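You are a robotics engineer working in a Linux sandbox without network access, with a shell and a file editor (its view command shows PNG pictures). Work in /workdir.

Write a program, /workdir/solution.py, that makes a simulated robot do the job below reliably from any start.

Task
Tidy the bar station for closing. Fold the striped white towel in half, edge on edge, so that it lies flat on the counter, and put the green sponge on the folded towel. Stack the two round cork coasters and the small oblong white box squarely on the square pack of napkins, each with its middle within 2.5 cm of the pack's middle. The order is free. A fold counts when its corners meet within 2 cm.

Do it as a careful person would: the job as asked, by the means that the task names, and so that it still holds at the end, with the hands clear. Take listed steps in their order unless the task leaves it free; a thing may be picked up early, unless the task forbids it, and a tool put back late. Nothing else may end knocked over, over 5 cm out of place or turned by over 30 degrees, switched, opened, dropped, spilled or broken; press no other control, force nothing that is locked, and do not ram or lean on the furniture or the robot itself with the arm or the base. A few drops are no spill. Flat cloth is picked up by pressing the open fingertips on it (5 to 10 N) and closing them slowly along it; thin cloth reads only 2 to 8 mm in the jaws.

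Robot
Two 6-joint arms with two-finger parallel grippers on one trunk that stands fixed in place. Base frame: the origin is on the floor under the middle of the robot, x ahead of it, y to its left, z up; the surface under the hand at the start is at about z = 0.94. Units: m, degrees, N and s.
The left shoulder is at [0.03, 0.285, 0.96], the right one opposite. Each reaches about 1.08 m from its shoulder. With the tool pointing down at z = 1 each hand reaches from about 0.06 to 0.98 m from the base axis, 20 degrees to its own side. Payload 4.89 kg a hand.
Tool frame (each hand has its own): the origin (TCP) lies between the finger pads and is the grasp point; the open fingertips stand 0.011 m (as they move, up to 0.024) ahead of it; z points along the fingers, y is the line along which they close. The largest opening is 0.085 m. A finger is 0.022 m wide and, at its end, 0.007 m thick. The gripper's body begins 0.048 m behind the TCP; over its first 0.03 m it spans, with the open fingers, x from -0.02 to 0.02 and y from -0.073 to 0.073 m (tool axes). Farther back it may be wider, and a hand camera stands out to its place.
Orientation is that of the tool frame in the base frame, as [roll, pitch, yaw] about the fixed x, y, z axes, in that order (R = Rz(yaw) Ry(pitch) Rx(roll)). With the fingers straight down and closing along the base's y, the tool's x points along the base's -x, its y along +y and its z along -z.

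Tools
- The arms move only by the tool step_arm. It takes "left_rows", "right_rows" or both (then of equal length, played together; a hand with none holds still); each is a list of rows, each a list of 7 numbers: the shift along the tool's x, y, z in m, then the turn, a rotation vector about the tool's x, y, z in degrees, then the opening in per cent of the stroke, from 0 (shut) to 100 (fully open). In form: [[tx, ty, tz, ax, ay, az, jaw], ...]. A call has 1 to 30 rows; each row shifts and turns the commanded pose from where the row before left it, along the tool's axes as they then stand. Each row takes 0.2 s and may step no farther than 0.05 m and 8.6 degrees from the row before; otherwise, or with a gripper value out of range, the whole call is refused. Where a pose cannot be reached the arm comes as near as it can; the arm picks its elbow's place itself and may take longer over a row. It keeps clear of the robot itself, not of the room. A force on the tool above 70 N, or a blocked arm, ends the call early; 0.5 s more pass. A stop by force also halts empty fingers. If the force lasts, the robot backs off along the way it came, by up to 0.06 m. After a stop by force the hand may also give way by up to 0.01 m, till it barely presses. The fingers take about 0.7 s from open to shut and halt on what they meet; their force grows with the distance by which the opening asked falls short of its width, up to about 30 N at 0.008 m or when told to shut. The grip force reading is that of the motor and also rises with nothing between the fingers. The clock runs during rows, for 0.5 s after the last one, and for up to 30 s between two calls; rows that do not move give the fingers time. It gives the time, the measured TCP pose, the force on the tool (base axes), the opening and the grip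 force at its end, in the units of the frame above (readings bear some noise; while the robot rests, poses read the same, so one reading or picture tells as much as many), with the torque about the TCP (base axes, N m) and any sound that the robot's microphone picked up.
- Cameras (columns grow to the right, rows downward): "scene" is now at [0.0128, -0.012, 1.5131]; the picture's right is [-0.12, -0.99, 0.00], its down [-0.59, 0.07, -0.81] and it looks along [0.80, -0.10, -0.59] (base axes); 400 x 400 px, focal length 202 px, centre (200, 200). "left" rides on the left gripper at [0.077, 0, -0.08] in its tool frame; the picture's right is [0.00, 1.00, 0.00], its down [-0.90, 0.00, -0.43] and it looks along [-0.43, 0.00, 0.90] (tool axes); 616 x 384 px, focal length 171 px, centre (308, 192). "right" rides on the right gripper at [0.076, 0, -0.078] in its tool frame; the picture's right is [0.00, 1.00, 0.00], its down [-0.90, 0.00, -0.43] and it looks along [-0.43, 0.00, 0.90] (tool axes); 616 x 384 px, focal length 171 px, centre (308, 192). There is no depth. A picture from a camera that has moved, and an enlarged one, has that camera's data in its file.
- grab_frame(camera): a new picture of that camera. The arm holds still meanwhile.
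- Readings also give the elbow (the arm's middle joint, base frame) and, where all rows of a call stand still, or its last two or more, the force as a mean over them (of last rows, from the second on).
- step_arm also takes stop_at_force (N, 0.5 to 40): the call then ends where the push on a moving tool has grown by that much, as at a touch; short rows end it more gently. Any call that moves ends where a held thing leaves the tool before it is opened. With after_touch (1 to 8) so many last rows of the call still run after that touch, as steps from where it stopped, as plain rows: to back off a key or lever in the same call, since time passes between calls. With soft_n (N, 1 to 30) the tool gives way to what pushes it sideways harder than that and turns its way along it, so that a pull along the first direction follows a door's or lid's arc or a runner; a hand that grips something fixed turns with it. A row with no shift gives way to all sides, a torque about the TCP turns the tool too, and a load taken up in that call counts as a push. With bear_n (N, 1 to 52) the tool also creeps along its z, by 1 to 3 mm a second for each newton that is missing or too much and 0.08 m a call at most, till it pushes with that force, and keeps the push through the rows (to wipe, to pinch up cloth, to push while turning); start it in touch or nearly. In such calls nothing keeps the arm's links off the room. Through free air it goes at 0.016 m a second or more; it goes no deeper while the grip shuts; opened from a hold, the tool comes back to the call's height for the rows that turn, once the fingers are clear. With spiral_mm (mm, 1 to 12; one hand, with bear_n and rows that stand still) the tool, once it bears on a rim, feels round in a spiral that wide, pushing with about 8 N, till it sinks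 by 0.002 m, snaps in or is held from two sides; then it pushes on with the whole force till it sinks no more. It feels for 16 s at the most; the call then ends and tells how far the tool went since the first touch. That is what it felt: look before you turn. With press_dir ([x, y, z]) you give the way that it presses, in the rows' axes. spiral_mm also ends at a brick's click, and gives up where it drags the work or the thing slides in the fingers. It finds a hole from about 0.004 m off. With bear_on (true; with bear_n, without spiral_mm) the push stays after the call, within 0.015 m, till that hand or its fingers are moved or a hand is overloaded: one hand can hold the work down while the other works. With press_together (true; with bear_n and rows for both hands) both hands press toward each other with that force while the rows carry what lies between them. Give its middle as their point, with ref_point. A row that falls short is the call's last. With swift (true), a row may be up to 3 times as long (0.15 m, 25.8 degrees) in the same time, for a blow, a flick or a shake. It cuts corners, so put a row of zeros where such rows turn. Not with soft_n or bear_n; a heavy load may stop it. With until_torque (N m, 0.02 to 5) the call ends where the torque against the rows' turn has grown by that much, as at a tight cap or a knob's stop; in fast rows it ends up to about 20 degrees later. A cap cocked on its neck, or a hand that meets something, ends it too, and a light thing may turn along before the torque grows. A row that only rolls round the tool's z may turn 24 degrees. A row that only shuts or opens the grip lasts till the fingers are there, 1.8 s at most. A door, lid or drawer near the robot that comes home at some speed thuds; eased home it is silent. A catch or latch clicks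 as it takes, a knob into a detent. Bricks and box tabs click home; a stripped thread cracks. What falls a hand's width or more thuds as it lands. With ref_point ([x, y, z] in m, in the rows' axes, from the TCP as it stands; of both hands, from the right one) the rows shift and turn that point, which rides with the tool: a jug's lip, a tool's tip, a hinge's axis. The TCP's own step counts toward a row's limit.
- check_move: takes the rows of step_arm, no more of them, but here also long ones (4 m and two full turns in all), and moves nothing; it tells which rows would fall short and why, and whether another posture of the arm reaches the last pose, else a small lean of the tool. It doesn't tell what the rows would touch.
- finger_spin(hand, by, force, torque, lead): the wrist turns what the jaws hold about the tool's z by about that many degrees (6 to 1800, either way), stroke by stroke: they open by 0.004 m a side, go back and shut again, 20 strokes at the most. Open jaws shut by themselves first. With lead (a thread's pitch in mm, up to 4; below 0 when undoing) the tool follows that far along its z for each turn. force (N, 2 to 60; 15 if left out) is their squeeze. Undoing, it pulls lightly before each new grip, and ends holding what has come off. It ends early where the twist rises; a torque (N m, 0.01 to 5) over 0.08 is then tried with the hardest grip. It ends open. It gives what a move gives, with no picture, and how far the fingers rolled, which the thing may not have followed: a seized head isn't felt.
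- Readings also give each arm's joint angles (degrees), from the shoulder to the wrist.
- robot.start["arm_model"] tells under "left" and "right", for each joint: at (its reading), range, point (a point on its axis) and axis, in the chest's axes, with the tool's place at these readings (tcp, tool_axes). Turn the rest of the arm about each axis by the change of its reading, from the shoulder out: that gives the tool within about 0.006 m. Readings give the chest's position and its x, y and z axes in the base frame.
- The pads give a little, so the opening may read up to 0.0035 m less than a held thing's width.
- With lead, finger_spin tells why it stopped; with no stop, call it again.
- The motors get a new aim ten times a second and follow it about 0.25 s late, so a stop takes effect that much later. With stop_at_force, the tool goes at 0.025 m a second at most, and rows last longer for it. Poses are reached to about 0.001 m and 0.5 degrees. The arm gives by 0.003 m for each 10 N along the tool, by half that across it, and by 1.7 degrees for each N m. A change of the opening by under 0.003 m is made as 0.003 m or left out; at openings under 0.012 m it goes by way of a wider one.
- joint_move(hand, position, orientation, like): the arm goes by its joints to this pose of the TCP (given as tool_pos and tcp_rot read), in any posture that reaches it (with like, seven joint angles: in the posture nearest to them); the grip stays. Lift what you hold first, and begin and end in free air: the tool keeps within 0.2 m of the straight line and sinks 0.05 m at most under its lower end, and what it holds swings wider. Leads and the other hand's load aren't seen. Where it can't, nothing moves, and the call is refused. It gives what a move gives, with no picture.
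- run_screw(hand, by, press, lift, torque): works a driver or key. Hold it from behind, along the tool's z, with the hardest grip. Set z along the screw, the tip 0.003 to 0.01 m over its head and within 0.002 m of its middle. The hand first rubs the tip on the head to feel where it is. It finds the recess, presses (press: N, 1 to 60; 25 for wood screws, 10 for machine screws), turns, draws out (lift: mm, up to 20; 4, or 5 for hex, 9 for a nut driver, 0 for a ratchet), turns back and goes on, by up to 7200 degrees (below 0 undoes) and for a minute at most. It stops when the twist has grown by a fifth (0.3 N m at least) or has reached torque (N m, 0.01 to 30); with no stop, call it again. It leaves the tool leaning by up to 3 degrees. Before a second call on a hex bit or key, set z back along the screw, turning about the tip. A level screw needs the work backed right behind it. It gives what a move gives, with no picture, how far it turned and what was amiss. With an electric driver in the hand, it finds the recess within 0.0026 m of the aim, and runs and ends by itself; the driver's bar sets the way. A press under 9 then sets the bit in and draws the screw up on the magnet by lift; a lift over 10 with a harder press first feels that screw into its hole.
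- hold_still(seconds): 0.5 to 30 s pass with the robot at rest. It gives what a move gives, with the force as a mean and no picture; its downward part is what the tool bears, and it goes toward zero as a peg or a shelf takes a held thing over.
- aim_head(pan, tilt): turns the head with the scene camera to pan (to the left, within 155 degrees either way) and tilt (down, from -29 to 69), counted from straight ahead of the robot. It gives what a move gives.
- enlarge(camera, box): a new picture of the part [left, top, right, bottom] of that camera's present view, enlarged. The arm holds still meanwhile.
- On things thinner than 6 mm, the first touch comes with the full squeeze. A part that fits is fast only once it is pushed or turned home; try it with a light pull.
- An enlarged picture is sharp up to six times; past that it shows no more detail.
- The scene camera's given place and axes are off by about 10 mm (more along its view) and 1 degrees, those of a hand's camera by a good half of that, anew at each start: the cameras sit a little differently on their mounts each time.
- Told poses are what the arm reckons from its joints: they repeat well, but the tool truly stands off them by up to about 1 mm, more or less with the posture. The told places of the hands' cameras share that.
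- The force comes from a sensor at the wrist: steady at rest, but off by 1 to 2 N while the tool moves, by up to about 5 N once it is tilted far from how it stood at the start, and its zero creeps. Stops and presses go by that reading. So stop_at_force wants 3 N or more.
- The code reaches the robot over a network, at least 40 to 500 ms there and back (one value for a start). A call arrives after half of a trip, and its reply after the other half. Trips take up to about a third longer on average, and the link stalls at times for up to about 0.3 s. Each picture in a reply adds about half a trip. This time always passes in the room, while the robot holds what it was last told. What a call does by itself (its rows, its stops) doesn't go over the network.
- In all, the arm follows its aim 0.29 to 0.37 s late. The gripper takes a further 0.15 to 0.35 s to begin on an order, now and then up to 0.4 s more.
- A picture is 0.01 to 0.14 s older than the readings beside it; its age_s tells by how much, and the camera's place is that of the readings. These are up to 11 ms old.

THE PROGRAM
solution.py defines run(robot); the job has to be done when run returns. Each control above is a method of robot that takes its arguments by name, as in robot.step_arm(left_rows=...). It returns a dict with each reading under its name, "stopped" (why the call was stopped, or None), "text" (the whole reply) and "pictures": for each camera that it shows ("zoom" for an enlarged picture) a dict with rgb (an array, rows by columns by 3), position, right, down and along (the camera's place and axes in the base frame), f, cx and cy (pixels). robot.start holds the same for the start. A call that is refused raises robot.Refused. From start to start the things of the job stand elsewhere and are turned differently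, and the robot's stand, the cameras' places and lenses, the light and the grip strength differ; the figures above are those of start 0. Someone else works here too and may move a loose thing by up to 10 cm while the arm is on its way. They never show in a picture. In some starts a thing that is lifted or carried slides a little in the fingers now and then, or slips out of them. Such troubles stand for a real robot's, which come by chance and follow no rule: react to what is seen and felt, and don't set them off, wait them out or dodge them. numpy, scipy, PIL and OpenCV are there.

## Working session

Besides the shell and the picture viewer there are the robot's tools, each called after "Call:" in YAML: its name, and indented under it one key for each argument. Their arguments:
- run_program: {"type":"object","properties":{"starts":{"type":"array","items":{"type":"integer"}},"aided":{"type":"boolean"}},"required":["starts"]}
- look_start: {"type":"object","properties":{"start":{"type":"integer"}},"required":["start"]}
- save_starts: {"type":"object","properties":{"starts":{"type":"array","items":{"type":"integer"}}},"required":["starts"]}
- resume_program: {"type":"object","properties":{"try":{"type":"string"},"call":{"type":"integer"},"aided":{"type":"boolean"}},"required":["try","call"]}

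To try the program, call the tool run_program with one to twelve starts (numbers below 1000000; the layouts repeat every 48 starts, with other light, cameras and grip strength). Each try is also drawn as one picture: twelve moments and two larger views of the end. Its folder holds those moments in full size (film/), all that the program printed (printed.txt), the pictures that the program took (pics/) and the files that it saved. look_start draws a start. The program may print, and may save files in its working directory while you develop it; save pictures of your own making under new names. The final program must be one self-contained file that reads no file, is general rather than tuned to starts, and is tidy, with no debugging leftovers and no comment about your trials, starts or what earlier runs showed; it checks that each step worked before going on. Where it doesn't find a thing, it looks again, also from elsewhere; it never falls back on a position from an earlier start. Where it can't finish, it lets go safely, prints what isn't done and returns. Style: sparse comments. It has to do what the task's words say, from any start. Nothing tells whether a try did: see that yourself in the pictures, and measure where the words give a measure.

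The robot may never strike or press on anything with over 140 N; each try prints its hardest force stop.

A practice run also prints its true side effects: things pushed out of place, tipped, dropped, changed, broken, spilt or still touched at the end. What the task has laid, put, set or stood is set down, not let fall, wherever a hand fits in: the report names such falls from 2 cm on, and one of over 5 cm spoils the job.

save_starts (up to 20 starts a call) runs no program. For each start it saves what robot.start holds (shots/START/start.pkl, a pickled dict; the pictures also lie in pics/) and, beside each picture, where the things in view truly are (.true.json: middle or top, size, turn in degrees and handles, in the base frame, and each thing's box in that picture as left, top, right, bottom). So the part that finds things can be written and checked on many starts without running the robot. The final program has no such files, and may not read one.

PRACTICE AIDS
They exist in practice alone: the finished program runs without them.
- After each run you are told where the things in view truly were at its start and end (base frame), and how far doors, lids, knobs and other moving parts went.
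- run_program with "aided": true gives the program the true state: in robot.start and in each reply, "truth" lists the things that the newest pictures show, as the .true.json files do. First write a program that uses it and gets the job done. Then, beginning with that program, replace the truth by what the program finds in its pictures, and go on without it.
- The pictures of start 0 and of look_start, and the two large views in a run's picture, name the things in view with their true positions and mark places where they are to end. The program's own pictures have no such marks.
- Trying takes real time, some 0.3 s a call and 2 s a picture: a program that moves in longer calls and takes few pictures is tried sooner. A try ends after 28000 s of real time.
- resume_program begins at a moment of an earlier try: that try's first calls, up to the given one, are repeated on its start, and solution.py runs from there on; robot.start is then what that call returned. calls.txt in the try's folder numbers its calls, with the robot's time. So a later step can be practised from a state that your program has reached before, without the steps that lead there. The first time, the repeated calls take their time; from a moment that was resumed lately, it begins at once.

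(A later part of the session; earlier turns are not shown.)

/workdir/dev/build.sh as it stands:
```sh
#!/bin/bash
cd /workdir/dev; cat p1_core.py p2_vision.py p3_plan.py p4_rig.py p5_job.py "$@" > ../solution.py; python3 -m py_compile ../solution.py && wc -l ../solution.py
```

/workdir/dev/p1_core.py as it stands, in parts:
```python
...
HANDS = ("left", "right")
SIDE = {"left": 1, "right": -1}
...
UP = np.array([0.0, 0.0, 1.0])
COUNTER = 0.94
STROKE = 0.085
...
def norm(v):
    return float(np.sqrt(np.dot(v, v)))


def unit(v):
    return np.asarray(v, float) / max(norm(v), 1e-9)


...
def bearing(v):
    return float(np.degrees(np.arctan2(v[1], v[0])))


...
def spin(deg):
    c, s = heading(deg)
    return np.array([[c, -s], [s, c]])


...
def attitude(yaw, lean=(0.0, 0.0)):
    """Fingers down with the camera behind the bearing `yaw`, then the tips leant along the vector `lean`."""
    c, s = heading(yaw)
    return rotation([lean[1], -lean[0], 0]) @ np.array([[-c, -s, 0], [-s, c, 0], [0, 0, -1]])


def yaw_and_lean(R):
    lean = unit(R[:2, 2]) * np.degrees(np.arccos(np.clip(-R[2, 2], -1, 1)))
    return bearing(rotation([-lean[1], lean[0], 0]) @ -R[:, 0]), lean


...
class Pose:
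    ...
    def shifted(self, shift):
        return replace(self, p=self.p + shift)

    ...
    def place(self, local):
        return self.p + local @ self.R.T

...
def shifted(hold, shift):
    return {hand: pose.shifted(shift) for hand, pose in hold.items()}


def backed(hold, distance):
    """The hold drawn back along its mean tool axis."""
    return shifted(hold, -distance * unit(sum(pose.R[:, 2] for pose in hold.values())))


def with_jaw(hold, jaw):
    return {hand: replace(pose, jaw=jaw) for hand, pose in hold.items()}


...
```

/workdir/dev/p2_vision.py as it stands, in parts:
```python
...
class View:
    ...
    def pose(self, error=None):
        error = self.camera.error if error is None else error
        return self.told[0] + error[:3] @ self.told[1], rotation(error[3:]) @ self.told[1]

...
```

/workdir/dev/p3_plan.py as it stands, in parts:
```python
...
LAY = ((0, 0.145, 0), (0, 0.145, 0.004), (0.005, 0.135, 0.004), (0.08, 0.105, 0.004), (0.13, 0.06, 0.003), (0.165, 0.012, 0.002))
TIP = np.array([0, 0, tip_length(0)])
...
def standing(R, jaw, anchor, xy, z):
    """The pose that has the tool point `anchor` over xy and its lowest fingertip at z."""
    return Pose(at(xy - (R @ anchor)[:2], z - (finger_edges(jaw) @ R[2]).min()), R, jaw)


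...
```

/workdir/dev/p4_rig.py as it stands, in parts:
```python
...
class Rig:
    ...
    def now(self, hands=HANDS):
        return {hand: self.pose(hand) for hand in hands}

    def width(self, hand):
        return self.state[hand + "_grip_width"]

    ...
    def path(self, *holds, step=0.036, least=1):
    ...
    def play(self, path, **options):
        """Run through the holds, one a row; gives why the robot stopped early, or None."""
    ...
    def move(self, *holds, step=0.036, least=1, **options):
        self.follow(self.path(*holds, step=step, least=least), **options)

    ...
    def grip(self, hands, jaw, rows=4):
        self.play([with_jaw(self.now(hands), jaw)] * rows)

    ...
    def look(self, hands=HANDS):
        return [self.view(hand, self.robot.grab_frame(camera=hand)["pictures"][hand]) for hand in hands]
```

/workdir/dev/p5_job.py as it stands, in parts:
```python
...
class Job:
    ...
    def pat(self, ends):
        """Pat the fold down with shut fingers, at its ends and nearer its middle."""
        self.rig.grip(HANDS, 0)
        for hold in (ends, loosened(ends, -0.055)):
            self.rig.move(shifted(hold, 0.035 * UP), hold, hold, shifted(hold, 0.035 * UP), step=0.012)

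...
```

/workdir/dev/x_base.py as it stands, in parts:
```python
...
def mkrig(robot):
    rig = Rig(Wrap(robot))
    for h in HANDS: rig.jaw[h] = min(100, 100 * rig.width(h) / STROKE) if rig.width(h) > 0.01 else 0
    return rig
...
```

```bash
cd /workdir/dev; grep -n "def \|^[A-Z_]* *=" p3_plan.py; sed -n '/^TIP\|^LAY/p' p3_plan.py; sed -n '/def standing/,/^def \|^class/p' p3_plan.py; sed -n '/# .*towel/,$p' p3_plan.py | head -150; cat foldstat.py latstat.py rep.py | head -120
```

```text
6:PUSH_GAP = 0.006
10:LAY = ((0, 0.145, 0), (0, 0.145, 0.004), (0.005, 0.135, 0.004), (0.08, 0.105, 0.004), (0.13, 0.06, 0.003), (0.165, 0.012, 0.002))
11:TIP = np.array([0, 0, tip_length(0)])
12:SHUT_FINGERS = finger_edges(0, np.arange(0, 0.045, 0.001))
15:def standing(R, jaw, anchor, xy, z):
20:def beside(thing, R, way, foot_gap):
31:def rim_holds(coaster):
42:def side_holds(thing):
55:def aligned(thing, hold):
61:def loosened(hold, gap=0.009):
69:def swept(corners, shift):
78:    def __init__(self, arms, things, clutter):
85:    def others(self, *names):
88:    def obstacles(self, name, thing):
92:    def cost(self, hold, others):
118:    def carrier(self, name, goals, base=(), thing=None):
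125:        def ending(hold):
136:        def plan(xy, limit=DEAR):
154:    def turn(self, hold, thing, goal):
163:    def clearance(self, points, others):
167:    def spots(self, name):
174:    def pusher(self, name, xy, way, length):
192:    def push_plan(self, name, plan):
199:        def add(spent, xy, first, move=None):
225:    def relay(self, name, goals, base):
237:    def raised(self, hold, thing, others):
249:    def middle_line(self, corners):
257:    def strain(self, corners):
262:    def pulls(self, corners, others):
275:    def hindrance(self, corners):
286:    def pull_plan(self, corners):
301:    def pinch_plan(self, corners):
316:    def lay_plan(self, corners):
LAY = ((0, 0.145, 0), (0, 0.145, 0.004), (0.005, 0.135, 0.004), (0.08, 0.105, 0.004), (0.13, 0.06, 0.003), (0.165, 0.012, 0.002))
TIP = np.array([0, 0, tip_length(0)])
def standing(R, jaw, anchor, xy, z):
    """The pose that has the tool point `anchor` over xy and its lowest fingertip at z."""
    return Pose(at(xy - (R @ anchor)[:2], z - (finger_edges(jaw) @ R[2]).min()), R, jaw)


def beside(thing, R, way, foot_gap):
# The hanging towel's way down, as (draw toward the robot, height of the fingertips, outward pull of each hand).
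# The pull keeps the fold taut, so that no corner flares and lands curled under.
LAY = ((0, 0.145, 0), (0, 0.145, 0.004), (0.005, 0.135, 0.004), (0.08, 0.105, 0.004), (0.13, 0.06, 0.003), (0.165, 0.012, 0.002))
TIP = np.array([0, 0, tip_length(0)])
SHUT_FINGERS = finger_edges(0, np.arange(0, 0.045, 0.001))


def standing(R, jaw, anchor, xy, z):
    """The pose that has the tool point `anchor` over xy and its lowest fingertip at z."""
    return Pose(at(xy - (R @ anchor)[:2], z - (finger_edges(jaw) @ R[2]).min()), R, jaw)


def beside(thing, R, way, foot_gap):
    """Shut fingers that just meet the thing's side when they move along `way` toward its middle."""
    height = SHUT_FINGERS @ R[2]
    points = SHUT_FINGERS[height < height.min() + thing.top - thing.foot - foot_gap]
    ahead = points @ R[:2].T @ way
    lead = np.average(points, axis=0, weights=np.maximum(ahead - ahead.max() + 0.002, 0))
    ray = thing.xy - np.arange(0.02, 0.07, 0.0005)[:, None] * way
    rim = ray[np.abs(thing.outside(ray)).argmin()]
    return standing(R, 0, lead, rim - way * (ahead.max() - lead @ R[:2].T @ way), thing.foot + foot_gap)


def rim_holds(coaster):
    """Ways to clamp a coaster between the shut fingers of both hands, each with its cost."""
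    for axis, lean in itertools.product(range(30, 151, 10), (0, 8, 15, 21, 26, 31, 36, 41)):
        line = heading(axis)
        hold = {}
        for hand in HANDS:
            way = -SIDE[hand] * line
            hold[hand] = beside(coaster, rotation(at(-lean * line)) @ attitude(bearing(way), 2.5 * way), way, 0.0005)
        yield lean / 80 + ((axis - 90) / 60) ** 2, hold


def side_holds(thing):
    """Ways to grip a block across its width with one hand, each with its cost."""
    jaw = 100 * (thing.size[1] - (0.015 if thing.kind == "sponge" else 0)) / STROKE
    anchor = np.array([0, 0, tip_length(jaw) - 0.01])
    for hand, flip, skew, lean, offset in itertools.product(HANDS, (0, 180), (0, 9, -9, 18, -18),
                                                            (0, 12, -12, 22, -22, 30, -30, 37, -37, 43, -43, 48, -48),
                                                            (0, 0.012, 0.022)):
        line = heading(thing.yaw + skew)
        xy = thing.xy - np.copysign(offset, lean) * heading(thing.yaw)
        pose = standing(attitude(thing.yaw + skew + flip, lean * line), jaw, anchor, xy, thing.foot + 0.005)
        yield (lean / 60) ** 2 + (skew / 22) ** 2 + (offset / 0.03) ** 2 + abs(lean) / 200, {hand: pose}


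def aligned(thing, hold):
    """The block as it lies once the jaws have squared it."""
    yaw = yaw_and_lean(next(iter(hold.values())).R)[0]
    return replace(thing, yaw=thing.yaw + wrap(yaw - thing.yaw, 180))


def loosened(hold, gap=0.009):
    """The hold as it stands before it takes the thing."""
    if len(hold) == 1:
        return with_jaw(hold, 100)
    line = unit(at(hold["left"].p - hold["right"].p))
    return {hand: pose.shifted(SIDE[hand] * gap * line) for hand, pose in hold.items()}


def swept(corners, shift):
    """Points on the edge of a quadrangle at some stages of a shift."""
    rim = np.vstack([np.linspace(a, b, 30) for a, b in zip(corners, np.roll(corners, 1, axis=0))])
    return rim + np.linspace(0, 1, 8)[:, None, None] * shift


class Scene:
    """What stands on the counter, and plans that keep within reach and clear of it."""

    def __init__(self, arms, things, clutter):
        self.arms, self.things, self.barred = arms, things, []
        self.room = (ndimage.distance_transform_edt(~clutter) - ndimage.distance_transform_edt(clutter)) * AREA.step
        rims = np.rint(AREA.index(np.vstack([thing.outline()[0] for thing in things.values()]))).astype(np.int32)
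        known = cv2.fillConvexPoly(np.zeros(clutter.shape, np.uint8), cv2.convexHull(rims[:, ::-1].copy()), 1)
        self.inside = (ndimage.distance_transform_edt(known) - ndimage.distance_transform_edt(1 - known)) * AREA.step

    def others(self, *names):
        return [thing for name, thing in self.things.items() if name not in names]

    def obstacles(self, name, thing):
        """The other things, but for those on which the thing lies."""
        return [other for other in self.others(name) if other.top > thing.foot + 0.002 or other.outside(thing.xy) > 0]

    def cost(self, hold, others):
        """How awkward the poses are: infinite out of reach or in a collision, high close to clutter."""
        total = 2.5 * sum(alike(hold, failed) for failed in self.barred)
        for hand, pose in hold.items():
            slack, roll, (*_, elbow) = self.arms[hand].solve(pose)
            if slack < 0.005 or abs(roll) > 171 or self.arms[hand].solve(pose.back(0.03))[0] < 0.002:
                return np.inf
            total += 0.4 * np.exp(-slack / 0.015) + 0.3 * (roll / 170) ** 2
            total += 100 * max(min(0.33 - SIDE[hand] * elbow[1], -0.03 - elbow[0]), 0)
        balls = [self.arms[hand].spheres(pose) for hand, pose in hold.items()]
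        gaps = []
        if len(balls) == 2:
            (a, ra), (b, rb) = balls
            gaps.append((np.linalg.norm(a[:, None] - b, axis=-1) - ra[:, None] - rb).min())
        for pose, (centres, radii) in zip(hold.values(), balls):
            gaps.append((centres[:, 2] - radii).min() - COUNTER)
            skin = pose.place(np.vstack([finger_edges(pose.jaw, (0, 0.01, 0.02)), *gripper_parts(pose.jaw)]))
            points, size = np.vstack([skin, centres]), np.concatenate([np.zeros(len(skin)), radii])
            gaps += [(np.maximum(thing.outside(points), points[:, 2] - thing.top) - size).min() for thing in others]
            clutter = (np.maximum(AREA.read(self.room, points), points[:, 2] - COUNTER - 0.045) - size).min()
            total += np.logaddexp(0, (0.006 - clutter) / 0.003) / 2
            # Clutter may be tall, so the arm keeps over the part of the counter that the job takes up.
            astray = np.minimum(-AREA.read(self.inside, centres), 0.2 - 3 * AREA.read(self.room, centres))
            total += 70 * max(astray.max() - 0.05, 0) ** 2
        return np.inf if min(gaps) < 0.002 else total + np.exp(-np.array(gaps) / 0.004).sum()

    def carrier(self, name, goals, base=(), thing=None):
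        """A function that gives, for a place of the thing, the cheapest (cost, hold, goal) to bring it to a goal."""
        thing = thing or self.things[name]
        others = self.obstacles(name, thing)
        holds = sorted((rim_holds if thing.kind == "coaster" else side_holds)(thing), key=lambda option: option[0])
        beyond, endings = self.others(name, *base), {}

        def ending(hold):
            gripped = thing if thing.kind == "coaster" else aligned(thing, hold)
            options = [(np.inf, None)]
            for price, goal in goals:
                turn = self.turn(hold, gripped, goal)
                price += (turn / 150) ** 2
                if price < min(option[0] for option in options):
                    goal = replace(goal, yaw=gripped.yaw + turn)
                    options.append((price + self.cost(loosened(carried(hold, gripped, goal)), beyond), goal))
            return min(options, key=lambda option: option[0])

        def plan(xy, limit=DEAR):
            best = limit, None, None
            for k, (price, hold) in enumerate(holds):
                if price >= best[0]:
                    break
                if price + endings.get(k, (0,))[0] >= best[0]:
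                    continue
                there = shifted(hold, at(xy - thing.xy))
                price += self.cost(loosened(there), others)
                if price < best[0] and np.isfinite(self.cost(there, ())):
                    if k not in endings:
                        endings[k] = ending(hold)
                    if price + endings[k][0] < best[0]:
                        best = price + endings[k][0], there, endings[k][1]
            return best if best[1] else None

        return plan

    def turn(self, hold, thing, goal):
        """The turn from the thing's yaw to the goal's that stays within the range of the last joint."""
        turn = wrap(goal.yaw - thing.yaw)
        if len(hold) == 2:
import glob,re,ast,sys,numpy as np
np.set_printoptions(precision=1,suppress=True,linewidth=200,sign=' ')
rows=[]
for d in sorted(sum((glob.glob(f'/workdir/runs/{r}_start*') for r in sys.argv[1:]),[])):
    try: L=open(d+'/log.txt').read().split('\n')
    except OSError: continue
    if sum(l.startswith('pinch') for l in L)!=1 or not any(l=='lay' for l in L): continue
    ip=L.index('pinch'); il=L.index('lay')
    def parse(l):
        m=re.match(r'  -> corners (\[\[.*?\]\]) \S+ (\[\[.*?\]\])',l)
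        return (np.array(ast.literal_eval(m[1].replace('.,','.0,').replace('.]','.0]'))),np.array(ast.literal_eval(m[2]))[:,:2]) if m else None
    b=[parse(l) for l in L[:ip] if parse(l)]; a=[parse(l) for l in L[il:] if parse(l)]
    if not b or not a: continue
    seen,T=b[-1]; E=a[-1][1]
    seen=np.array([seen[np.linalg.norm(seen-t,axis=1).argmin()] for t in T])
    ac=(T[0]+T[1]-T[2]-T[3]); ac/=np.linalg.norm(ac); s=1 if ac[0]>0 else -1; ac*=s
    if abs(ac[0])<0.8: continue
    pos=re.findall(r'[lr]\[([^\]]*)\]',[l for l in L[ip:il] if 'bear_n' in l][0]); P=np.array([[float(x) for x in p.split(',')] for p in pos])[:,:2]
    r=[]
    for i,j in sorted([(0,3),(1,2)],key=lambda p:-T[p[0]][1]):
        far,near=(i,j) if s>0 else (j,i)
        r+=[((seen[far]-T[far])@ac)*1e3,((seen[near]-T[near])@ac)*1e3,((E[far]-E[near])@ac)*1e3,np.linalg.norm(E[far]-E[near])*1e3, (T[far]-T[near])@ac*1e3-284]
    drag=sum(l=='drag' for l in L)
    rows.append([drag>0]+r); print(d.split('/')[-1].ljust(13),drag,np.array(r[:5]),np.array(r[5:]))
R=np.array(rows,float)
for g in (0,1):
    X=R[R[:,0]==g][:,1:]; print('drag',g,len(X),'mean',X.mean(0),'sd',X.std(0))
    for o in (0,5): print('  resid after vision error', (X[:,o+2]+X[:,o]+X[:,o+1]).mean().round(1),(X[:,o+2]+X[:,o]+X[:,o+1]).std().round(1))
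import glob,re,ast,sys,numpy as np
np.set_printoptions(precision=1,suppress=True,linewidth=200,sign=' ')
rows=[]
def b(v): return np.degrees(np.arctan2(v[1],v[0]))
def w(a,p=180): return (a+p/2)%p-p/2
for d in sorted(glob.glob('/workdir/runs/0[2-4]*_start*')):
    try: L=open(d+'/log.txt').read().split('\n')
    except OSError: continue
    if sum(l.startswith('pinch') for l in L)!=1 or not any(l=='lay' for l in L): continue
    ip=L.index('pinch'); il=L.index('lay')
    def parse(l):
        m=re.match(r'  -> corners (\[\[.*?\]\]) \S+ (\[\[.*?\]\])',l)
        return (np.array(ast.literal_eval(m[1].replace('.,','.0,').replace('.]','.0]'))),np.array(ast.literal_eval(m[2]))[:,:2]) if m else None
    bb=[parse(l) for l in L[:ip] if parse(l)]; a=[parse(l) for l in L[il:] if parse(l)]
    if not bb or not a: continue
    seen,T=bb[-1]; E=a[-1][1]
    seen=np.array([seen[np.linalg.norm(seen-t,axis=1).argmin()] for t in T])
    ac=(T[0]+T[1]-T[2]-T[3]); ac/=np.linalg.norm(ac); s=1 if ac[0]>0 else -1; ac*=s
    if abs(ac[0])<0.8: continue
    ln=np.array([-ac[1],ac[0]])
    pos=re.findall(r'[lr]\[([^\]]*)\]',[l for l in L[ip:il] if 'bear_n' in l][0]); P=np.array([[float(x) for x in p.split(',')] for p in pos])[:,:2]
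    used=w(b(P[0]-P[1])-b(ln)); sd=w(b(seen[0]+seen[1]-seen[2]-seen[3])-b(ac)); sw=w(b(seen[1]+seen[2]-seen[0]-seen[3])-b(ln)); tw=w(b(T[1]+T[2]-T[0]-T[3])-b(ln))
    r=[used,sd,sw,tw]
    for i,j in sorted([(0,3),(1,2)],key=lambda p:-T[p[0]][1]):
        far,near=(i,j) if s>0 else (j,i)
        r+=[((E[far]-E[near])@ac)*1e3,((E[far]-E[near])@ln)*1e3]
    drag=sum(l=='drag' for l in L)
    rows.append([drag>0]+r); print(d.split('/')[-1].ljust(13),drag,s,np.array(r[:4]),np.array(r[4:]))
R=np.array(rows,float)
for g in (0,1):
    X=R[R[:,0]==g][:,1:]; print('drag',g,len(X),'mean',X.mean(0),'sd',X.std(0))
"""summary of a batch from its logs"""
import sys,glob,re,ast,numpy as np
for d in sorted(glob.glob(f'/workdir/runs/{sys.argv[1]}_start*'),key=lambda d:int(d.split('start')[-1])):
    try: log=open(d+'/log.txt').read().split('\n')
    except OSError: log=[]
    T=[l.strip() for l in log if 'TROUBLE' in l]; T=[t for k,t in enumerate(T) if k==0 or t.split(' ',3)[3]!=T[k-1].split(' ',3)[3]]
    print(d.split('/')[-1],{k:sum(l.startswith(k) for l in log) for k in ('drag','pinch','push','take','find ','review')},T, 'maxerr',max([float(m) for l in log for m in re.findall(r'-> True .* err ([\d.]+)',l)]+[0]))
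```

```bash
cd /workdir/dev; sed -n '249,340p' p3_plan.py; for f in x9 x10 x11 x12 x13 x14 x15 x17 x18; do echo "== $f"; head -c 420 $f.py; echo; done; ls /workdir/runs/*/pics.pkl | wc -l; ls /workdir/runs/*/log.txt | wc -l
```

```text
    def middle_line(self, corners):
        """The places of the two pinches on the towel's line of folding, and the direction across that line."""
        spans = [(a + b - c - d) / 2 for a, b, c, d in (np.roll(corners, k, axis=0) for k in (0, 1))]
        depth, width = sorted(spans, key=lambda span: abs(unit(span)[1]))
        line = unit(unit(width) * np.sign(width[1]) + 4 * spin(90) @ unit(depth) * np.sign(depth[0]))
        across, reach = spin(-90) @ line, norm(width) / 2 - PINCH_INSET
        return {hand: corners.mean(axis=0) + SIDE[hand] * reach * line + PINCH_BIAS * across for hand in HANDS}, across

    def strain(self, corners):
        """How far the towel's middle lies beyond the easy reach of upright fingers."""
        poses = {hand: standing(attitude(0), 0, TIP, xy, COUNTER) for hand, xy in self.middle_line(corners)[0].items()}
        return max(0.03 - min(self.arms[hand].solve(pose)[0] for hand, pose in poses.items()), 0)

    def pulls(self, corners, others):
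        """The shifts that ease the strain and keep the towel clear of the others, best first."""
        across, now = self.middle_line(corners)[1], self.strain(corners)
        inward = -np.sign(corners[:, 1].mean()) * spin(90) @ across
        shifts = [aside * inward - back * across for back in np.arange(0, 0.2, 0.01) for aside in np.arange(0, 0.15, 0.01)]
        scored = [(self.strain(corners + shift) + 0.05 * norm(shift), shift) for shift in shifts if now > 0.012]
        for strain, shift in sorted(scored, key=lambda option: option[0]):
            if strain > now - 0.012:
                break
            free = self.clearance(swept(corners, shift), others).min(axis=1)
            if free.min() >= min(0.01, free[0]):
                yield shift

    def hindrance(self, corners):
        """A loose thing that keeps the towel from being drawn within reach, and goals for it out of the way, or None."""
        free, best = (next(self.pulls(corners, others), np.zeros(2)) for others in (self.others("towel"), [self.things["pack"]]))
        if self.strain(corners + free) < max(self.strain(corners + best) + 0.006, 0.018):
            return None
        track = swept(corners, best).reshape(-1, 2)
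        name = min((name for name in self.things if name not in ("towel", "pack")), key=lambda n: self.things[n].outside(track).min())
        thing = self.things[name]
        spots = [xy for xy in self.spots(name) if np.linalg.norm(track - xy, axis=1).min() > thing.radius + 0.03]
        return name, [(2 * norm(xy - thing.xy), replace(thing, xy=xy)) for xy in spots[:12]]

    def pull_plan(self, corners):
        """A drag by the near hem that brings the towel's middle within easy reach: (hold, shift), or None."""
        across = self.middle_line(corners)[1]
        line, others = spin(90) @ across, self.others("towel")
        hem = sorted(sorted(corners, key=lambda xy: xy @ across)[:2], key=lambda xy: -xy @ line)
        for shift in self.pulls(corners, others):
            hold = {}
            for hand, corner in zip(HANDS, hem):
                xy, yaw = corner + 0.03 * across - SIDE[hand] * 0.04 * line, bearing(-SIDE[hand] * line)
                poses = [standing(attitude(yaw, lean * self.arms[hand].outward(xy)), 0, TIP, xy, COUNTER) for lean in range(0, 40, 5)]
                hold[hand] = next((pose for pose in poses if self.arms[hand].solve(pose)[0] > 0.012), poses[-1])
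            if self.cost(hold, others) + self.cost(shifted(hold, at(shift)), others) < DEAR:
                return hold, shift
        return None

    def pinch_plan(self, corners):
        """Poses that pinch the towel at both ends of its middle line, as upright as the reach allows."""
        places, across = self.middle_line(corners)
        hold = {}
        for hand, xy in places.items():
            options = []
            for skew, lean in itertools.product(range(0, 61, 10), range(0, 41, 5)):
                yaw = bearing(across) - SIDE[hand] * (90 - skew)
                pose = standing(attitude(yaw, lean * heading(yaw)), PINCH_JAW + 0.25 * lean, TIP, xy, COUNTER)
                options.append((skew / 40 + lean / 40 + self.cost({hand: pose}, self.others("towel")), pose))
            hold[hand] = min(options, key=lambda option: option[0])[1]
        if not np.isfinite(self.cost(hold, self.others("towel"))):
            raise Trouble("the towel is out of reach")
        return hold

    def lay_plan(self, corners):
        """The holds by which the pinched towel is raised till it hangs double and is drawn down toward the robot."""
        places, across = self.middle_line(corners)
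        line, options = spin(90) @ across, []
        for lean, ahead in itertools.product((22, 29, 36, 12), (0.07, 0.035, 0, -0.03)):
            way = [{hand: standing(attitude(bearing(across) - SIDE[hand] * 90, lean * across), 0, TIP,
                                   xy + (ahead - draw) * across + SIDE[hand] * pull * line, COUNTER + height)
                    for hand, xy in places.items()} for draw, height, pull in LAY]
            price = abs(lean - 22) / 20 + np.interp(ahead, (-0.03, 0.035, 0.07), (5, 0.2, 0))
            options.append((price + sum(self.cost(way[k], self.others("towel")) for k in (0, -1)), way))
        price, way = min(options, key=lambda option: option[0])
        if not np.isfinite(price):
            raise Trouble("there is no room to lay the towel down")
        return way
== x9
VARS = [(30, 7, 7), (37, 7, 7), (44, 7, 7), (52, 7, 7), (62, 7, 9), (44, 10, 7), (44, 5, 7), (37, 10, 7)]
def run(robot):
    global PINCH_JAW, PINCH_BIAS
    s = which(robot); rng = np.random.default_rng(int(time.time() * 1000) % 100000)
    job = true_job(robot); rig = job.rig; K0 = job.corners; out = []
    def corners():
        t = [t for t in rig.state['truth'] if t['name'] == 'bar towel'][0]
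        return np.
== x10
C_ = ((0, 0.175), (0.005, 0.155), (0.09, 0.11), (0.14, 0.06), (0.18, 0.012))
LAYS = {'A': (0.07, LAY, (22,) * 5, 0.015), 'B': (0.07, ((0, 0.175), (0.005, 0.145), (0.08, 0.105), (0.13, 0.06), (0.165, 0.012)), (22,) * 5, 0.015),
        'C': (0.07, C_, (22,) * 5, 0.015), 'D': (0.09, ((0, 0.175), (0.005, 0.155), (0.11, 0.11), (0.165, 0.06), (0.205, 0.012)), (22,) * 5, 0.015),
        'E': (0.07, C_, (0, 0, 12, 22, 22), 
== x11

# ======== experiment
import pickle
LAY = ((0, 0.175), (0.005, 0.145), (0.08, 0.105), (0.13, 0.06), (0.165, 0.012))
def run(robot):
    job = Job(robot); rig = job.rig; out = []
    job.survey()
    def truth():
        t = [t for t in rig.state['truth'] if t['name'] == 'bar towel']
        return (np.array(t[0]['own_corners']), t[0]['top_z']) if t else None
    def dump(): pickle.dump(out, open('samples.pkl', 'wb')
== x12

def run(robot):
    rig = mkrig(robot)
    K = tw(rig, 'before')
    def drag(points, shift, force):
        hold = {h: standing(attitude(-90 * SIDE[h]), 0, TIP, np.array(xy), COUNTER) for h, xy in points.items()}
        rig.move(shifted(hold, 0.06 * UP)); rig.move(shifted(hold, 0.012 * UP), step=0.02)
        rig.touch_down(hold, 0.002); st(rig, 'touch')
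        rig.play([rig.now(hold)] * 2, bear_n=force); st(rig,
== x13

def run(robot):
    rig = mkrig(robot)
    for h in HANDS: rig.jaw[h] = 0
    start = rig.now()
    across = unit(sum(yaw_and_lean(p.R)[1] for p in start.values())); line = spin(90) @ across
    def rep(tag, pics=False):
        t = (tr(rig, 'bar towel', 'left') or tr(rig, 'bar towel', 'scene'))[0]
        K = np.array(t['own_corners'])
        if pics: robot.grab_frame(camera='right')
        out = []
        for h
== x14

def run(robot):
    rig = mkrig(robot)
    for h in HANDS: rig.jaw[h] = 0
    start = rig.now()
    across = unit(sum(yaw_and_lean(p.R)[1] for p in start.values())); line = spin(90) @ across
    def rep(tag):
        K = np.array([t for t in rig.state['truth'] if t['name'] == 'bar towel'][0]['own_corners']); out = []
        for h in HANDS:
            tip = rig.pose(h).place(TIP)
            i = sorted(range(4), ke
== x15

def run(robot):
    rig = mkrig(robot)
    for h in HANDS: rig.jaw[h] = 0
    start = rig.now(); tips = {h: p.place(TIP) for h, p in start.items()}
    across = unit(sum(yaw_and_lean(p.R)[1] for p in start.values())); line = spin(90) @ across
    def rep(tag):
        K = np.array([t for t in rig.state['truth'] if t['name'] == 'bar towel'][0]['own_corners']); out = []
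        for h in HANDS:
            tip = rig.po
== x17

_VIEWS = []
_st = Job.see_towel
def _see(self, views, expected=None):
    r = _st(self, views, expected)
    _VIEWS.append(dict(views=views, things=dict(self.things), expected=expected, corners=self.corners, ok=r))
    L('see', r, len(views))
    if len(_VIEWS) >= 8:
        out = [dict(views=[dict(rgb=v.rgb.astype(np.uint8), told=v.told, focal=v.focal, centre=v.centre, clear=v.clear, error=v.camera.error, tint=v.ca
== x18

def run(robot):
    rig = mkrig(robot)
    def rd(): return {h: (rig.pose(h).R.T @ rig.state[h + '_force'], rig.pose(h).R.T @ rig.state[h + '_wrist_torque']) for h in HANDS}
    a = rd(); P = rig.now(); rig.play([rig.now()] * 3); b = rd()
    K = true_towel(rig)[0]
    rig.move(shifted(rig.now(), 0.01 * UP), least=2); rig.play([rig.now()] * 3); c = rd()
    for h in HANDS:
        i = sorted(range(4), key=lambda k: 
73
73
```

```bash
cd /workdir/dev; cat x12.py; grep -l "def drag(points, shift, force)" /workdir/runs/*/solution.py; for f in $(grep -l "def drag(points, shift, force)" /workdir/runs/*/solution.py); do d=$(dirname $f); echo $d; cat $d/printed.txt | cut -c1-260; done; sed -n 1,10p p3_plan.py
```

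```text
def run(robot):
    rig = mkrig(robot)
    K = tw(rig, 'before')
    def drag(points, shift, force):
        hold = {h: standing(attitude(-90 * SIDE[h]), 0, TIP, np.array(xy), COUNTER) for h, xy in points.items()}
        rig.move(shifted(hold, 0.06 * UP)); rig.move(shifted(hold, 0.012 * UP), step=0.02)
        rig.touch_down(hold, 0.002); st(rig, 'touch')
        rig.play([rig.now(hold)] * 2, bear_n=force); st(rig, 'bear')
        rig.play(rig.path(shifted(rig.now(hold), at(shift)), step=0.003), bear_n=force); st(rig, 'drag')
        rig.move(shifted(rig.now(hold), 0.08 * UP), step=0.02)
        return tw(rig, f'drag {list(points)} {shift} {force}')
    drag({'right': (0.595, 0.11)}, (0.008, 0.008), 2)
    drag({'left': (0.60, 0.34), 'right': (0.60, 0.115)}, (0, 0.008), 2)
    drag({'left': (0.60, 0.34), 'right': (0.60, 0.115)}, (0, -0.008), 6)
/workdir/runs/047_start241/solution.py
/workdir/runs/047_start241
before t=92 [[0.621, 0.073, 0.941], [0.632, 0.375, 0.943], [0.625, 0.391, 0.941], [0.637, 0.09, 0.941]] 0.953 gap [1.8 2.3] [85.1, 85.1]
touch t=98.4 l[0.579 0.361 1.17 ] F[-0.3  0.   1. ] w85.1 r[0.595 0.11  0.967] F[ 0.7 -0.1  1.7] w0.0 stopped in row 4 (right hand): the force on the tool changed by as much as was a
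bear t=99.8 l[0.579 0.361 1.17 ] F[-0.1  0.1  1.1] w85.1 r[0.595 0.11  0.967] F[ 0.4 -0.2  2.8] w0.0 
drag t=101.6 l[0.579 0.361 1.17 ] F[-0.2  0.   1.2] w85.1 r[0.603 0.117 0.967] F[-0.8 -1.   2.4] w0.0 
drag ['right'] (0.008, 0.008) 2 t=104 [[0.63, 0.079, 0.941], [0.629, 0.381, 0.943], [0.622, 0.397, 0.941], [0.645, 0.097, 0.941]] 0.953 gap [1.8 2.3] [85.1, 0.0]
touch t=112.0 l[0.6   0.34  0.966] F[0.3 0.6 1.3] w0.0 r[0.6   0.115 0.967] F[ 0.3 -0.4  1.9] w0.0 stopped in row 4 (right hand): the force on the tool changed by as much as was a
bear t=113.5 l[0.6   0.34  0.966] F[0.5 0.5 2.5] w0.0 r[0.6   0.115 0.967] F[ 0.1 -0.1  1.4] w0.0 
drag t=115.0 l[0.6   0.348 0.966] F[0.  0.  1.2] w0.0 r[0.6   0.123 0.967] F[ 0.1 -0.8  1.8] w0.0 
drag ['left', 'right'] (0, 0.008) 2 t=117 [[0.63, 0.087, 0.941], [0.629, 0.389, 0.943], [0.622, 0.405, 0.941], [0.646, 0.104, 0.941]] 0.953 gap [1.8 2.3] [0.0, 0.0]
touch t=124.7 l[0.6   0.341 0.966] F[0.  0.6 1.6] w0.0 r[0.6   0.115 0.967] F[0.1 0.  2.2] w0.0 stopped in row 4 (right hand): the force on the tool changed by as much as was a
bear t=126.1 l[0.6   0.341 0.966] F[-0.1  0.9  4.4] w0.0 r[0.6   0.115 0.967] F[ 0.2 -0.4  4.9] w0.0 
drag t=127.7 l[0.6   0.333 0.966] F[0.3 2.3 6.8] w0.0 r[0.601 0.107 0.967] F[0.  1.5 6.6] w0.0 
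drag ['left', 'right'] (0, -0.008) 6 t=130 [[0.631, 0.079, 0.941], [0.63, 0.381, 0.943], [0.622, 0.397, 0.941], [0.646, 0.097, 0.941]] 0.953 gap [1.8 2.3] [0.0, 0.0]


# ---------------------------------------------------------------- planning

FAIR, DEAR = 4.0, 8.0
PUSH_GAP = 0.006
PINCH_JAW, PINCH_INSET, PINCH_BIAS = 44, 0.023, 0.0015
# The hanging towel's way down, as (draw toward the robot, height of the fingertips, outward pull of each hand).
# The pull keeps the fold taut, so that no corner flares and lands curled under.
LAY = ((0, 0.145, 0), (0, 0.145, 0.004), (0.005, 0.135, 0.004), (0.08, 0.105, 0.004), (0.13, 0.06, 0.003), (0.165, 0.012, 0.002))
```

```bash
cd /workdir/dev; cat > x19.py <<'EOF'

def run(robot):
    rig = mkrig(robot)
    for h in HANDS: rig.jaw[h] = 100 * rig.width(h) / STROKE
    start = rig.now(); tips = {h: p.place(TIP) for h, p in start.items()}
    line = unit((tips['left'] - tips['right'])[:2]); across = spin(-90) @ line
    for h in HANDS: print(h, yaw_and_lean(start[h].R), rig.jaw[h], tips[h], rig.state[h + '_force'], rig.state[h + '_wrist_torque'])
    def rep(tag):
        K = np.array([t for t in rig.state['truth'] if t['name'] == 'bar towel'][0]['own_corners']); out = []
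        for h in HANDS:
            tip = rig.pose(h).place(TIP)
            i = sorted(range(4), key=lambda k: -SIDE[h] * K[k][:2] @ line)[:2]
            out.append(h[0] + ' ' + ' '.join(f"c{k}({(K[k]-tip)[:2] @ across*100:+.1f},{-SIDE[h]*(K[k]-tip)[:2] @ line*100:+.1f},{(K[k][2]-COUNTER)*100:.1f})" for k in sorted(i)) + f" d{norm(K[i[0]]-K[i[1]])*100:.1f} w{rig.width(h)*1000:.1f}")
        print(tag, ' '.join(out), (rig.state['stopped'] or '')[:30])
    rig.look(); rig.play([rig.now()]); rep('start')
    rig.play(rig.path(with_jaw(rig.now(), 0), least=7) + [with_jaw(rig.now(), 0)], bear_n=7); rep('pinched')
    rig.move(backed(rig.now(), 0.025), step=0.008); rep('lifted'); rig.look()
    way = [{h: standing(attitude(bearing(across) - SIDE[h] * 90, 22 * across), 0, TIP, tips[h][:2] + (0.035 - draw) * across + SIDE[h] * pull * line, COUNTER + height) for h in HANDS}
           for draw, height, pull in LAY]
    rig.move(way[0], step=0.015); rep('top0')
    rig.move(way[1], step=0.015); rep('top1'); rig.look()
    rig.move(*way[2:], step=0.015); rep('down')
    rig.grip(HANDS, 30); rig.move(backed(rig.now(), 0.045), step=0.015); rep('open')
    job = Job.__new__(Job); job.rig = rig; job.pat(shifted(way[-1], -0.007 * UP))
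    rig.move(shifted(rig.now(), 0.12 * UP)); rig.look(); rig.grip(HANDS, 0, 1); rep('end')
EOF
./build.sh x_base.py x19.py
```

```text
1563 ../solution.py
```

Call:
resume_program:
  try: "084_start346"
  call: 50
  aided: true

```text
start 346: the program ran to its end; ended at 139 s after 21 calls; force stops 0; side effects: none; picture: runs/085_start346/film.png
truly, at the start (base frame, m): bar towel middle [0.956, -0.131, 0.941], its own corners [[0.81, 0.026, 0.941], [0.808, -0.275, 0.941], [1.092, -0.283, 0.941], [1.094, 0.018, 0.943]], 100% lying open; mixing counter top [0.74, 0.7, 0.94], turned -90.0 degrees; coaster middle [0.843, 0.165, 0.943], turned -18.0 degrees; napkin pack middle [0.688, -0.043, 0.96], turned 73.0 degrees; coaster middle [1.015, 0.386, 0.943], turned -85.0 degrees; cocktail pick box middle [0.422, 0.024, 0.955], turned -90.0 degrees; sponge middle [0.672, -0.265, 0.956]; rinser plate middle [0.805, 0.388, 0.963], slid to -0.0 (shut 0.0, open 0.006)
truly, at the end (base frame, m): bar towel middle [0.822, 0.01, 0.942], its own corners [[0.92, 0.148, 0.941], [0.879, -0.151, 0.942], [0.878, -0.136, 0.943], [0.885, 0.166, 0.945]], 52% lying open; coaster middle [0.66, 0.15, 0.943], turned -17.0 degrees; napkin pack middle [0.688, -0.043, 0.96], turned 73.0 degrees; coaster middle [1.015, 0.386, 0.943], turned -85.0 degrees; cocktail pick box middle [0.422, 0.024, 0.955], turned -90.0 degrees; sponge middle [0.672, -0.265, 0.956]; rinser plate middle [0.805, 0.388, 0.963], slid to -0.0 (shut 0.0, open 0.006)
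truly, parts that move: rinser plate slides from 0 (shut) to 6 (open) mm: -0 at the start, -0 to -0 on the way, -0 at the end
left (-91.31749775033626, array([-0.428, -9.993])) 46.70588235294117 [0.901 0.141 0.942] [0.3, 0.7, 6.6] [0.1, -0.03, -0.01]
right (88.50890706994865, array([-0.067,  5.103])) 46.11764705882352 [ 0.893 -0.117  0.94 ] [0.6, 0.1, 5.6] [-0.03, 0.01, 0.0]
start l c0(-14.7,-2.4,0.1) c3(+13.6,-2.3,0.3) d28.3 w39.7 r c1(-14.1,-2.0,0.1) c2(+14.3,-2.1,0.1) d28.4 w39.2 
pinched l c0(-13.9,-1.8,0.1) c3(+11.3,-2.5,0.3) d25.2 w1.6 r c1(-12.2,-2.6,0.1) c2(+12.3,-1.9,0.1) d24.5 w2.4 
lifted l c0(-14.2,-1.2,0.1) c3(+10.8,-2.5,0.3) d25.0 w1.6 r c1(-11.6,-3.2,0.1) c2(+11.9,-1.8,0.1) d23.5 w2.4 
top0 l c0(-1.9,-0.6,0.1) c3(+1.7,-2.1,3.0) d4.8 w1.6 r c1(-0.9,-3.3,2.5) c2(-0.2,-2.0,2.4) d1.4 w2.4 
top1 l c0(-1.9,-0.2,0.1) c3(+1.0,-1.8,3.0) d4.4 w1.6 r c1(-0.4,-3.1,2.4) c2(+0.3,-1.6,2.7) d1.7 w2.4 
down l c0(+14.7,-0.4,0.1) c3(+11.4,-2.0,0.5) d3.7 w1.6 r c1(+11.6,-3.4,0.2) c2(+11.5,-1.8,0.3) d1.6 w2.4 
open l c0(+16.5,-0.6,0.1) c3(+13.1,-2.2,0.5) d3.8 w25.6 r c1(+13.3,-3.1,0.2) c2(+13.2,-1.6,0.3) d1.5 w25.3 
end l c0(+14.9,-6.1,0.1) c3(+11.3,-7.8,0.5) d4.0 w0.0 r c1(+11.7,-8.8,0.2) c2(+11.6,-7.3,0.3) d1.5 w0.0
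```

```bash
cd /workdir/dev; cat x9.py; cat x11.py; cat ana9.py ana11.py; grep -l "samples.pkl" /workdir/runs/*/solution.py | tr '\n' ' '; echo; grep -l "^VARS" /workdir/runs/*/solution.py | tr '\n' ' '
```

```text
VARS = [(30, 7, 7), (37, 7, 7), (44, 7, 7), (52, 7, 7), (62, 7, 9), (44, 10, 7), (44, 5, 7), (37, 10, 7)]
def run(robot):
    global PINCH_JAW, PINCH_BIAS
    s = which(robot); rng = np.random.default_rng(int(time.time() * 1000) % 100000)
    job = true_job(robot); rig = job.rig; K0 = job.corners; out = []
    def corners():
        t = [t for t in rig.state['truth'] if t['name'] == 'bar towel'][0]
        return np.array(t['own_corners']), t['top_z']
    rig.travel(above(job.scene.pinch_plan(K0))); rig.robot.grab_frame(camera='left'); rig.grip(HANDS, 100, 1)
    for k in range(10):
        PINCH_JAW, force, rows = v = VARS[(k + s) % len(VARS)]; PINCH_BIAS = 0
        K, top = corners(); across = job.scene.middle_line(K[:, :2])[1]
        hold = {h: p.shifted(at(across * rng.uniform(-0.004, 0.005))) for h, p in job.scene.pinch_plan(K[:, :2]).items()}
        try:
            rig.move(backed(hold, 0.03), shifted(hold, 0.012 * UP), step=0.02); rig.touch_down(hold, 0.004)
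            rig.play([rig.now()] * 3, bear_n=force); down = rig.now(); K1 = corners()[0]
            rig.play(rig.path(with_jaw(rig.now(), 0), least=rows) + [with_jaw(rig.now(), 0)], bear_n=force); shut = rig.now(); K2 = corners()[0]; w2 = [rig.width(h) for h in HANDS]
            stop = rig.play(rig.path(backed(rig.now(), 0.025), step=0.008) + [backed(rig.now(), 0.025)])
            out.append(dict(v=v, k=k, K0=K, top=top, K1=K1, K2=K2, K3=corners()[0], w2=w2, w3=[rig.width(h) for h in HANDS], stop=stop, across=across,
                            down={h: p.place(TIP) for h, p in down.items()}, up={h: rig.pose(h).place(TIP) for h in HANDS}))
            pickle.dump(out, open('samples.pkl', 'wb'))
            rig.move(shifted(shut, 0.004 * UP), step=0.008); rig.play([rig.now()] * 3, bear_n=6)
            rig.play(rig.path(with_jaw(rig.now(), 80), least=8), bear_n=6)
            rig.move(shifted(rig.now(), 0.03 * UP))
        except Trouble as t:
            print(k, t); job.let_go()

# ======== experiment
import pickle
LAY = ((0, 0.175), (0.005, 0.145), (0.08, 0.105), (0.13, 0.06), (0.165, 0.012))
def run(robot):
    job = Job(robot); rig = job.rig; out = []
    job.survey()
    def truth():
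        t = [t for t in rig.state['truth'] if t['name'] == 'bar towel']
        return (np.array(t[0]['own_corners']), t[0]['top_z']) if t else None
    def dump(): pickle.dump(out, open('samples.pkl', 'wb'))
    n = 0
    for _ in range(12):
        if hindrance := job.scene.hindrance(job.corners): job.bring(*hindrance, ())
        pull = job.scene.pull_plan(job.corners)
        if not job.hover_over_towel(pull[0] if pull else job.scene.pinch_plan(job.corners)): continue
        if pull:
            job.drag(*pull); job.find_towel(); continue
        way = job.scene.lay_plan(job.corners); rec = dict(n=n, seen0=job.corners, true0=truth(), across=job.scene.middle_line(job.corners)[1]); out.append(rec)
        hold = job.scene.pinch_plan(job.corners)
        job.pinch(hold)
        views = rig.look(); towel = job.things['towel']
        others = [thing for thing in job.things.values() if thing.kind not in ("towel", "sponge")]
        outline = cloth_outline(views, others, replace(towel, size=tuple(np.subtract(towel.size, (0.06, 0.06, 0)))))
        rec.update(outline=outline, true1=truth(), tips=[p.place(TIP) for p in rig.now().values()], lean=[yaw_and_lean(p.R) for p in hold.values()], towel=towel.__dict__,
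                   views=[dict(rgb=v.rgb.astype('u1'), told=v.told, focal=v.focal, centre=v.centre, clear=v.clear, error=v.camera.error, tint=v.camera.tint) for v in views]); dump()
        n += 1
        if n == 4:
            job.lay(way); job.find_towel(); rig.grip(HANDS, 100, 1); rec['true2'] = truth(); dump(); return
        rig.move(backed(rig.now(), -0.021), step=0.008); rig.play([rig.now()] * 3, bear_n=6)
        rig.play(rig.path({h: replace(p, jaw=hold[h].jaw + 14) for h, p in rig.now().items()}, least=7), bear_n=6)
        rig.move(backed(rig.now(), 0.05), step=0.02)
import pickle,glob,sys,numpy as np,collections
np.set_printoptions(precision=1,suppress=True,linewidth=200,sign=' ')
R=collections.defaultdict(list)
for f in sorted(glob.glob(f'/workdir/runs/{sys.argv[1]}_*/samples.pkl')):
    for s in pickle.load(open(f,'rb')):
        if s['K0'][:,2].min()<0.9395: continue
        ac=s['across']; line=np.array([-ac[1],ac[0]]); K0=s['K0'][:,:2]; c=K0.mean(0)
        for h,sg in (('left',1),('right',-1)):
            n,fa=sorted([k for k in range(4) if (K0[k]-c)@line*sg>0],key=lambda k:K0[k]@ac)
            d=lambda K,p:(-(K[n,:2]-p[:2])@ac*1e3,(K[fa,:2]-p[:2])@ac*1e3)
            a=d(s['K1'],s['down'][h]); b=d(s['K2'],s['down'][h]); e=d(s['K3'],s['up'][h]); i=int(sg<0)
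            R[s['v']].append([sg,s['k'],sum(a),a[1]-a[0],a[0]-b[0],a[1]-b[1],a[0]-e[0],a[1]-e[1],e[1]-e[0],s['w2'][i]*1e3,s['w3'][i]*1e3,bool(s['stop'])])
for v,r in sorted(R.items()):
    r=np.array(sorted(r,key=lambda x:x[3])); x=r[:,8]; res=x-r[:,3]
    print(v,len(r),'final diff mean %.1f sd %.1f | minus offset: mean %.1f sd %.1f | lost %d stops %d'%(x.mean(),x.std(),res.mean(),res.std(),(r[:,10]<0.8).sum(),r[:,11].sum()))
    print('   offs',r[:,3].round().astype(int)); print('   diff',x.round().astype(int)); print('   near',r[:,6].round().astype(int)); print('   far ',r[:,7].round().astype(int)); print('   w   ',r[:,10].round().astype(int))
from lib import *
import sys
def sides(K, tips):
    a,b=[t[:2] for t in tips]; line=unit(a-b); across=spin(-90)@line
    loc=np.column_stack([(K[:,:2]-(a+b)/2)@line,(K[:,:2]-a)@across]); out=[]
    for s in (1,-1):
        q=loc[loc[:,0]*s>0]
        if len(q)!=2: out+= [np.nan]*2; continue
        q=q[np.argsort(q[:,1])]; out+=[q[1,1]+q[0,1], q[1,0]-q[0,0]]
    return np.array(out)*1000
for d in sorted(glob.glob(f'/workdir/runs/{sys.argv[1]}_*')):
    print(d[-10:])
    for r in pickle.load(open(d+'/samples.pkl','rb')):
        if 'tips' not in r: continue
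        K0=r['true0'][0]; dep=sorted(np.linalg.norm(K0-np.roll(K0,1,0),axis=1))
        m=sides(quadrangle(r['outline']),r['tips']) if r['outline'] is not None else np.full(4,np.nan); t=sides(r['true1'][0],r['tips'])
        fin=''
        if r.get('true2'):
            K=r['true2'][0]; line=spin(90)@r['across']; c=K0[:,:2].mean(0); o=[]
            for s in (1,-1):
                i=[k for k in range(4) if (K0[k,:2]-c)@line*s>0]; near,far=sorted(i,key=lambda k:K0[k,:2]@r['across']); dd=(K[far]-K[near])[:2]; o+=[dd@r['across'],dd@line]
            fin=np.round(np.array(o)*1000)
        print(' ',r['n'],'sides',np.round(np.array(dep[:2])*1000),'top',r['true0'][1],'lean',[round(norm(l[1])) for l in r['lean']],'meas',np.round(m),'true',np.round(t),'final',fin)
/workdir/runs/036_start49/solution.py /workdir/runs/036_start50/solution.py /workdir/runs/036_start51/solution.py /workdir/runs/036_start52/solution.py /workdir/runs/036_start53/solution.py /workdir/runs/036_start54/solution.py /workdir/runs/036_start55/solution.py /workdir/runs/036_start56/solution.py /workdir/runs/037_start49/solution.py /workdir/runs/037_start50/solution.py /workdir/runs/037_start51/solution.py /workdir/runs/037_start52/solution.py /workdir/runs/037_start53/solution.py /workdir/runs/037_start54/solution.py /workdir/runs/037_start55/solution.py /workdir/runs/037_start56/solution.py /workdir/runs/038_start0/solution.py /workdir/runs/038_start10/solution.py /workdir/runs/038_start106/solution.py /workdir/runs/038_start23/solution.py /workdir/runs/038_start25/solution.py /workdir/runs/038_start49/solution.py /workdir/runs/038_start51/solution.py /workdir/runs/038_start53/solution.py 
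/workdir/runs/036_start49/solution.py /workdir/runs/036_start50/solution.py /workdir/runs/036_start51/solution.py /workdir/runs/036_start52/solution.py /workdir/runs/036_start53/solution.py /workdir/runs/036_start54/solution.py /workdir/runs/036_start55/solution.py /workdir/runs/036_start56/solution.py 
```

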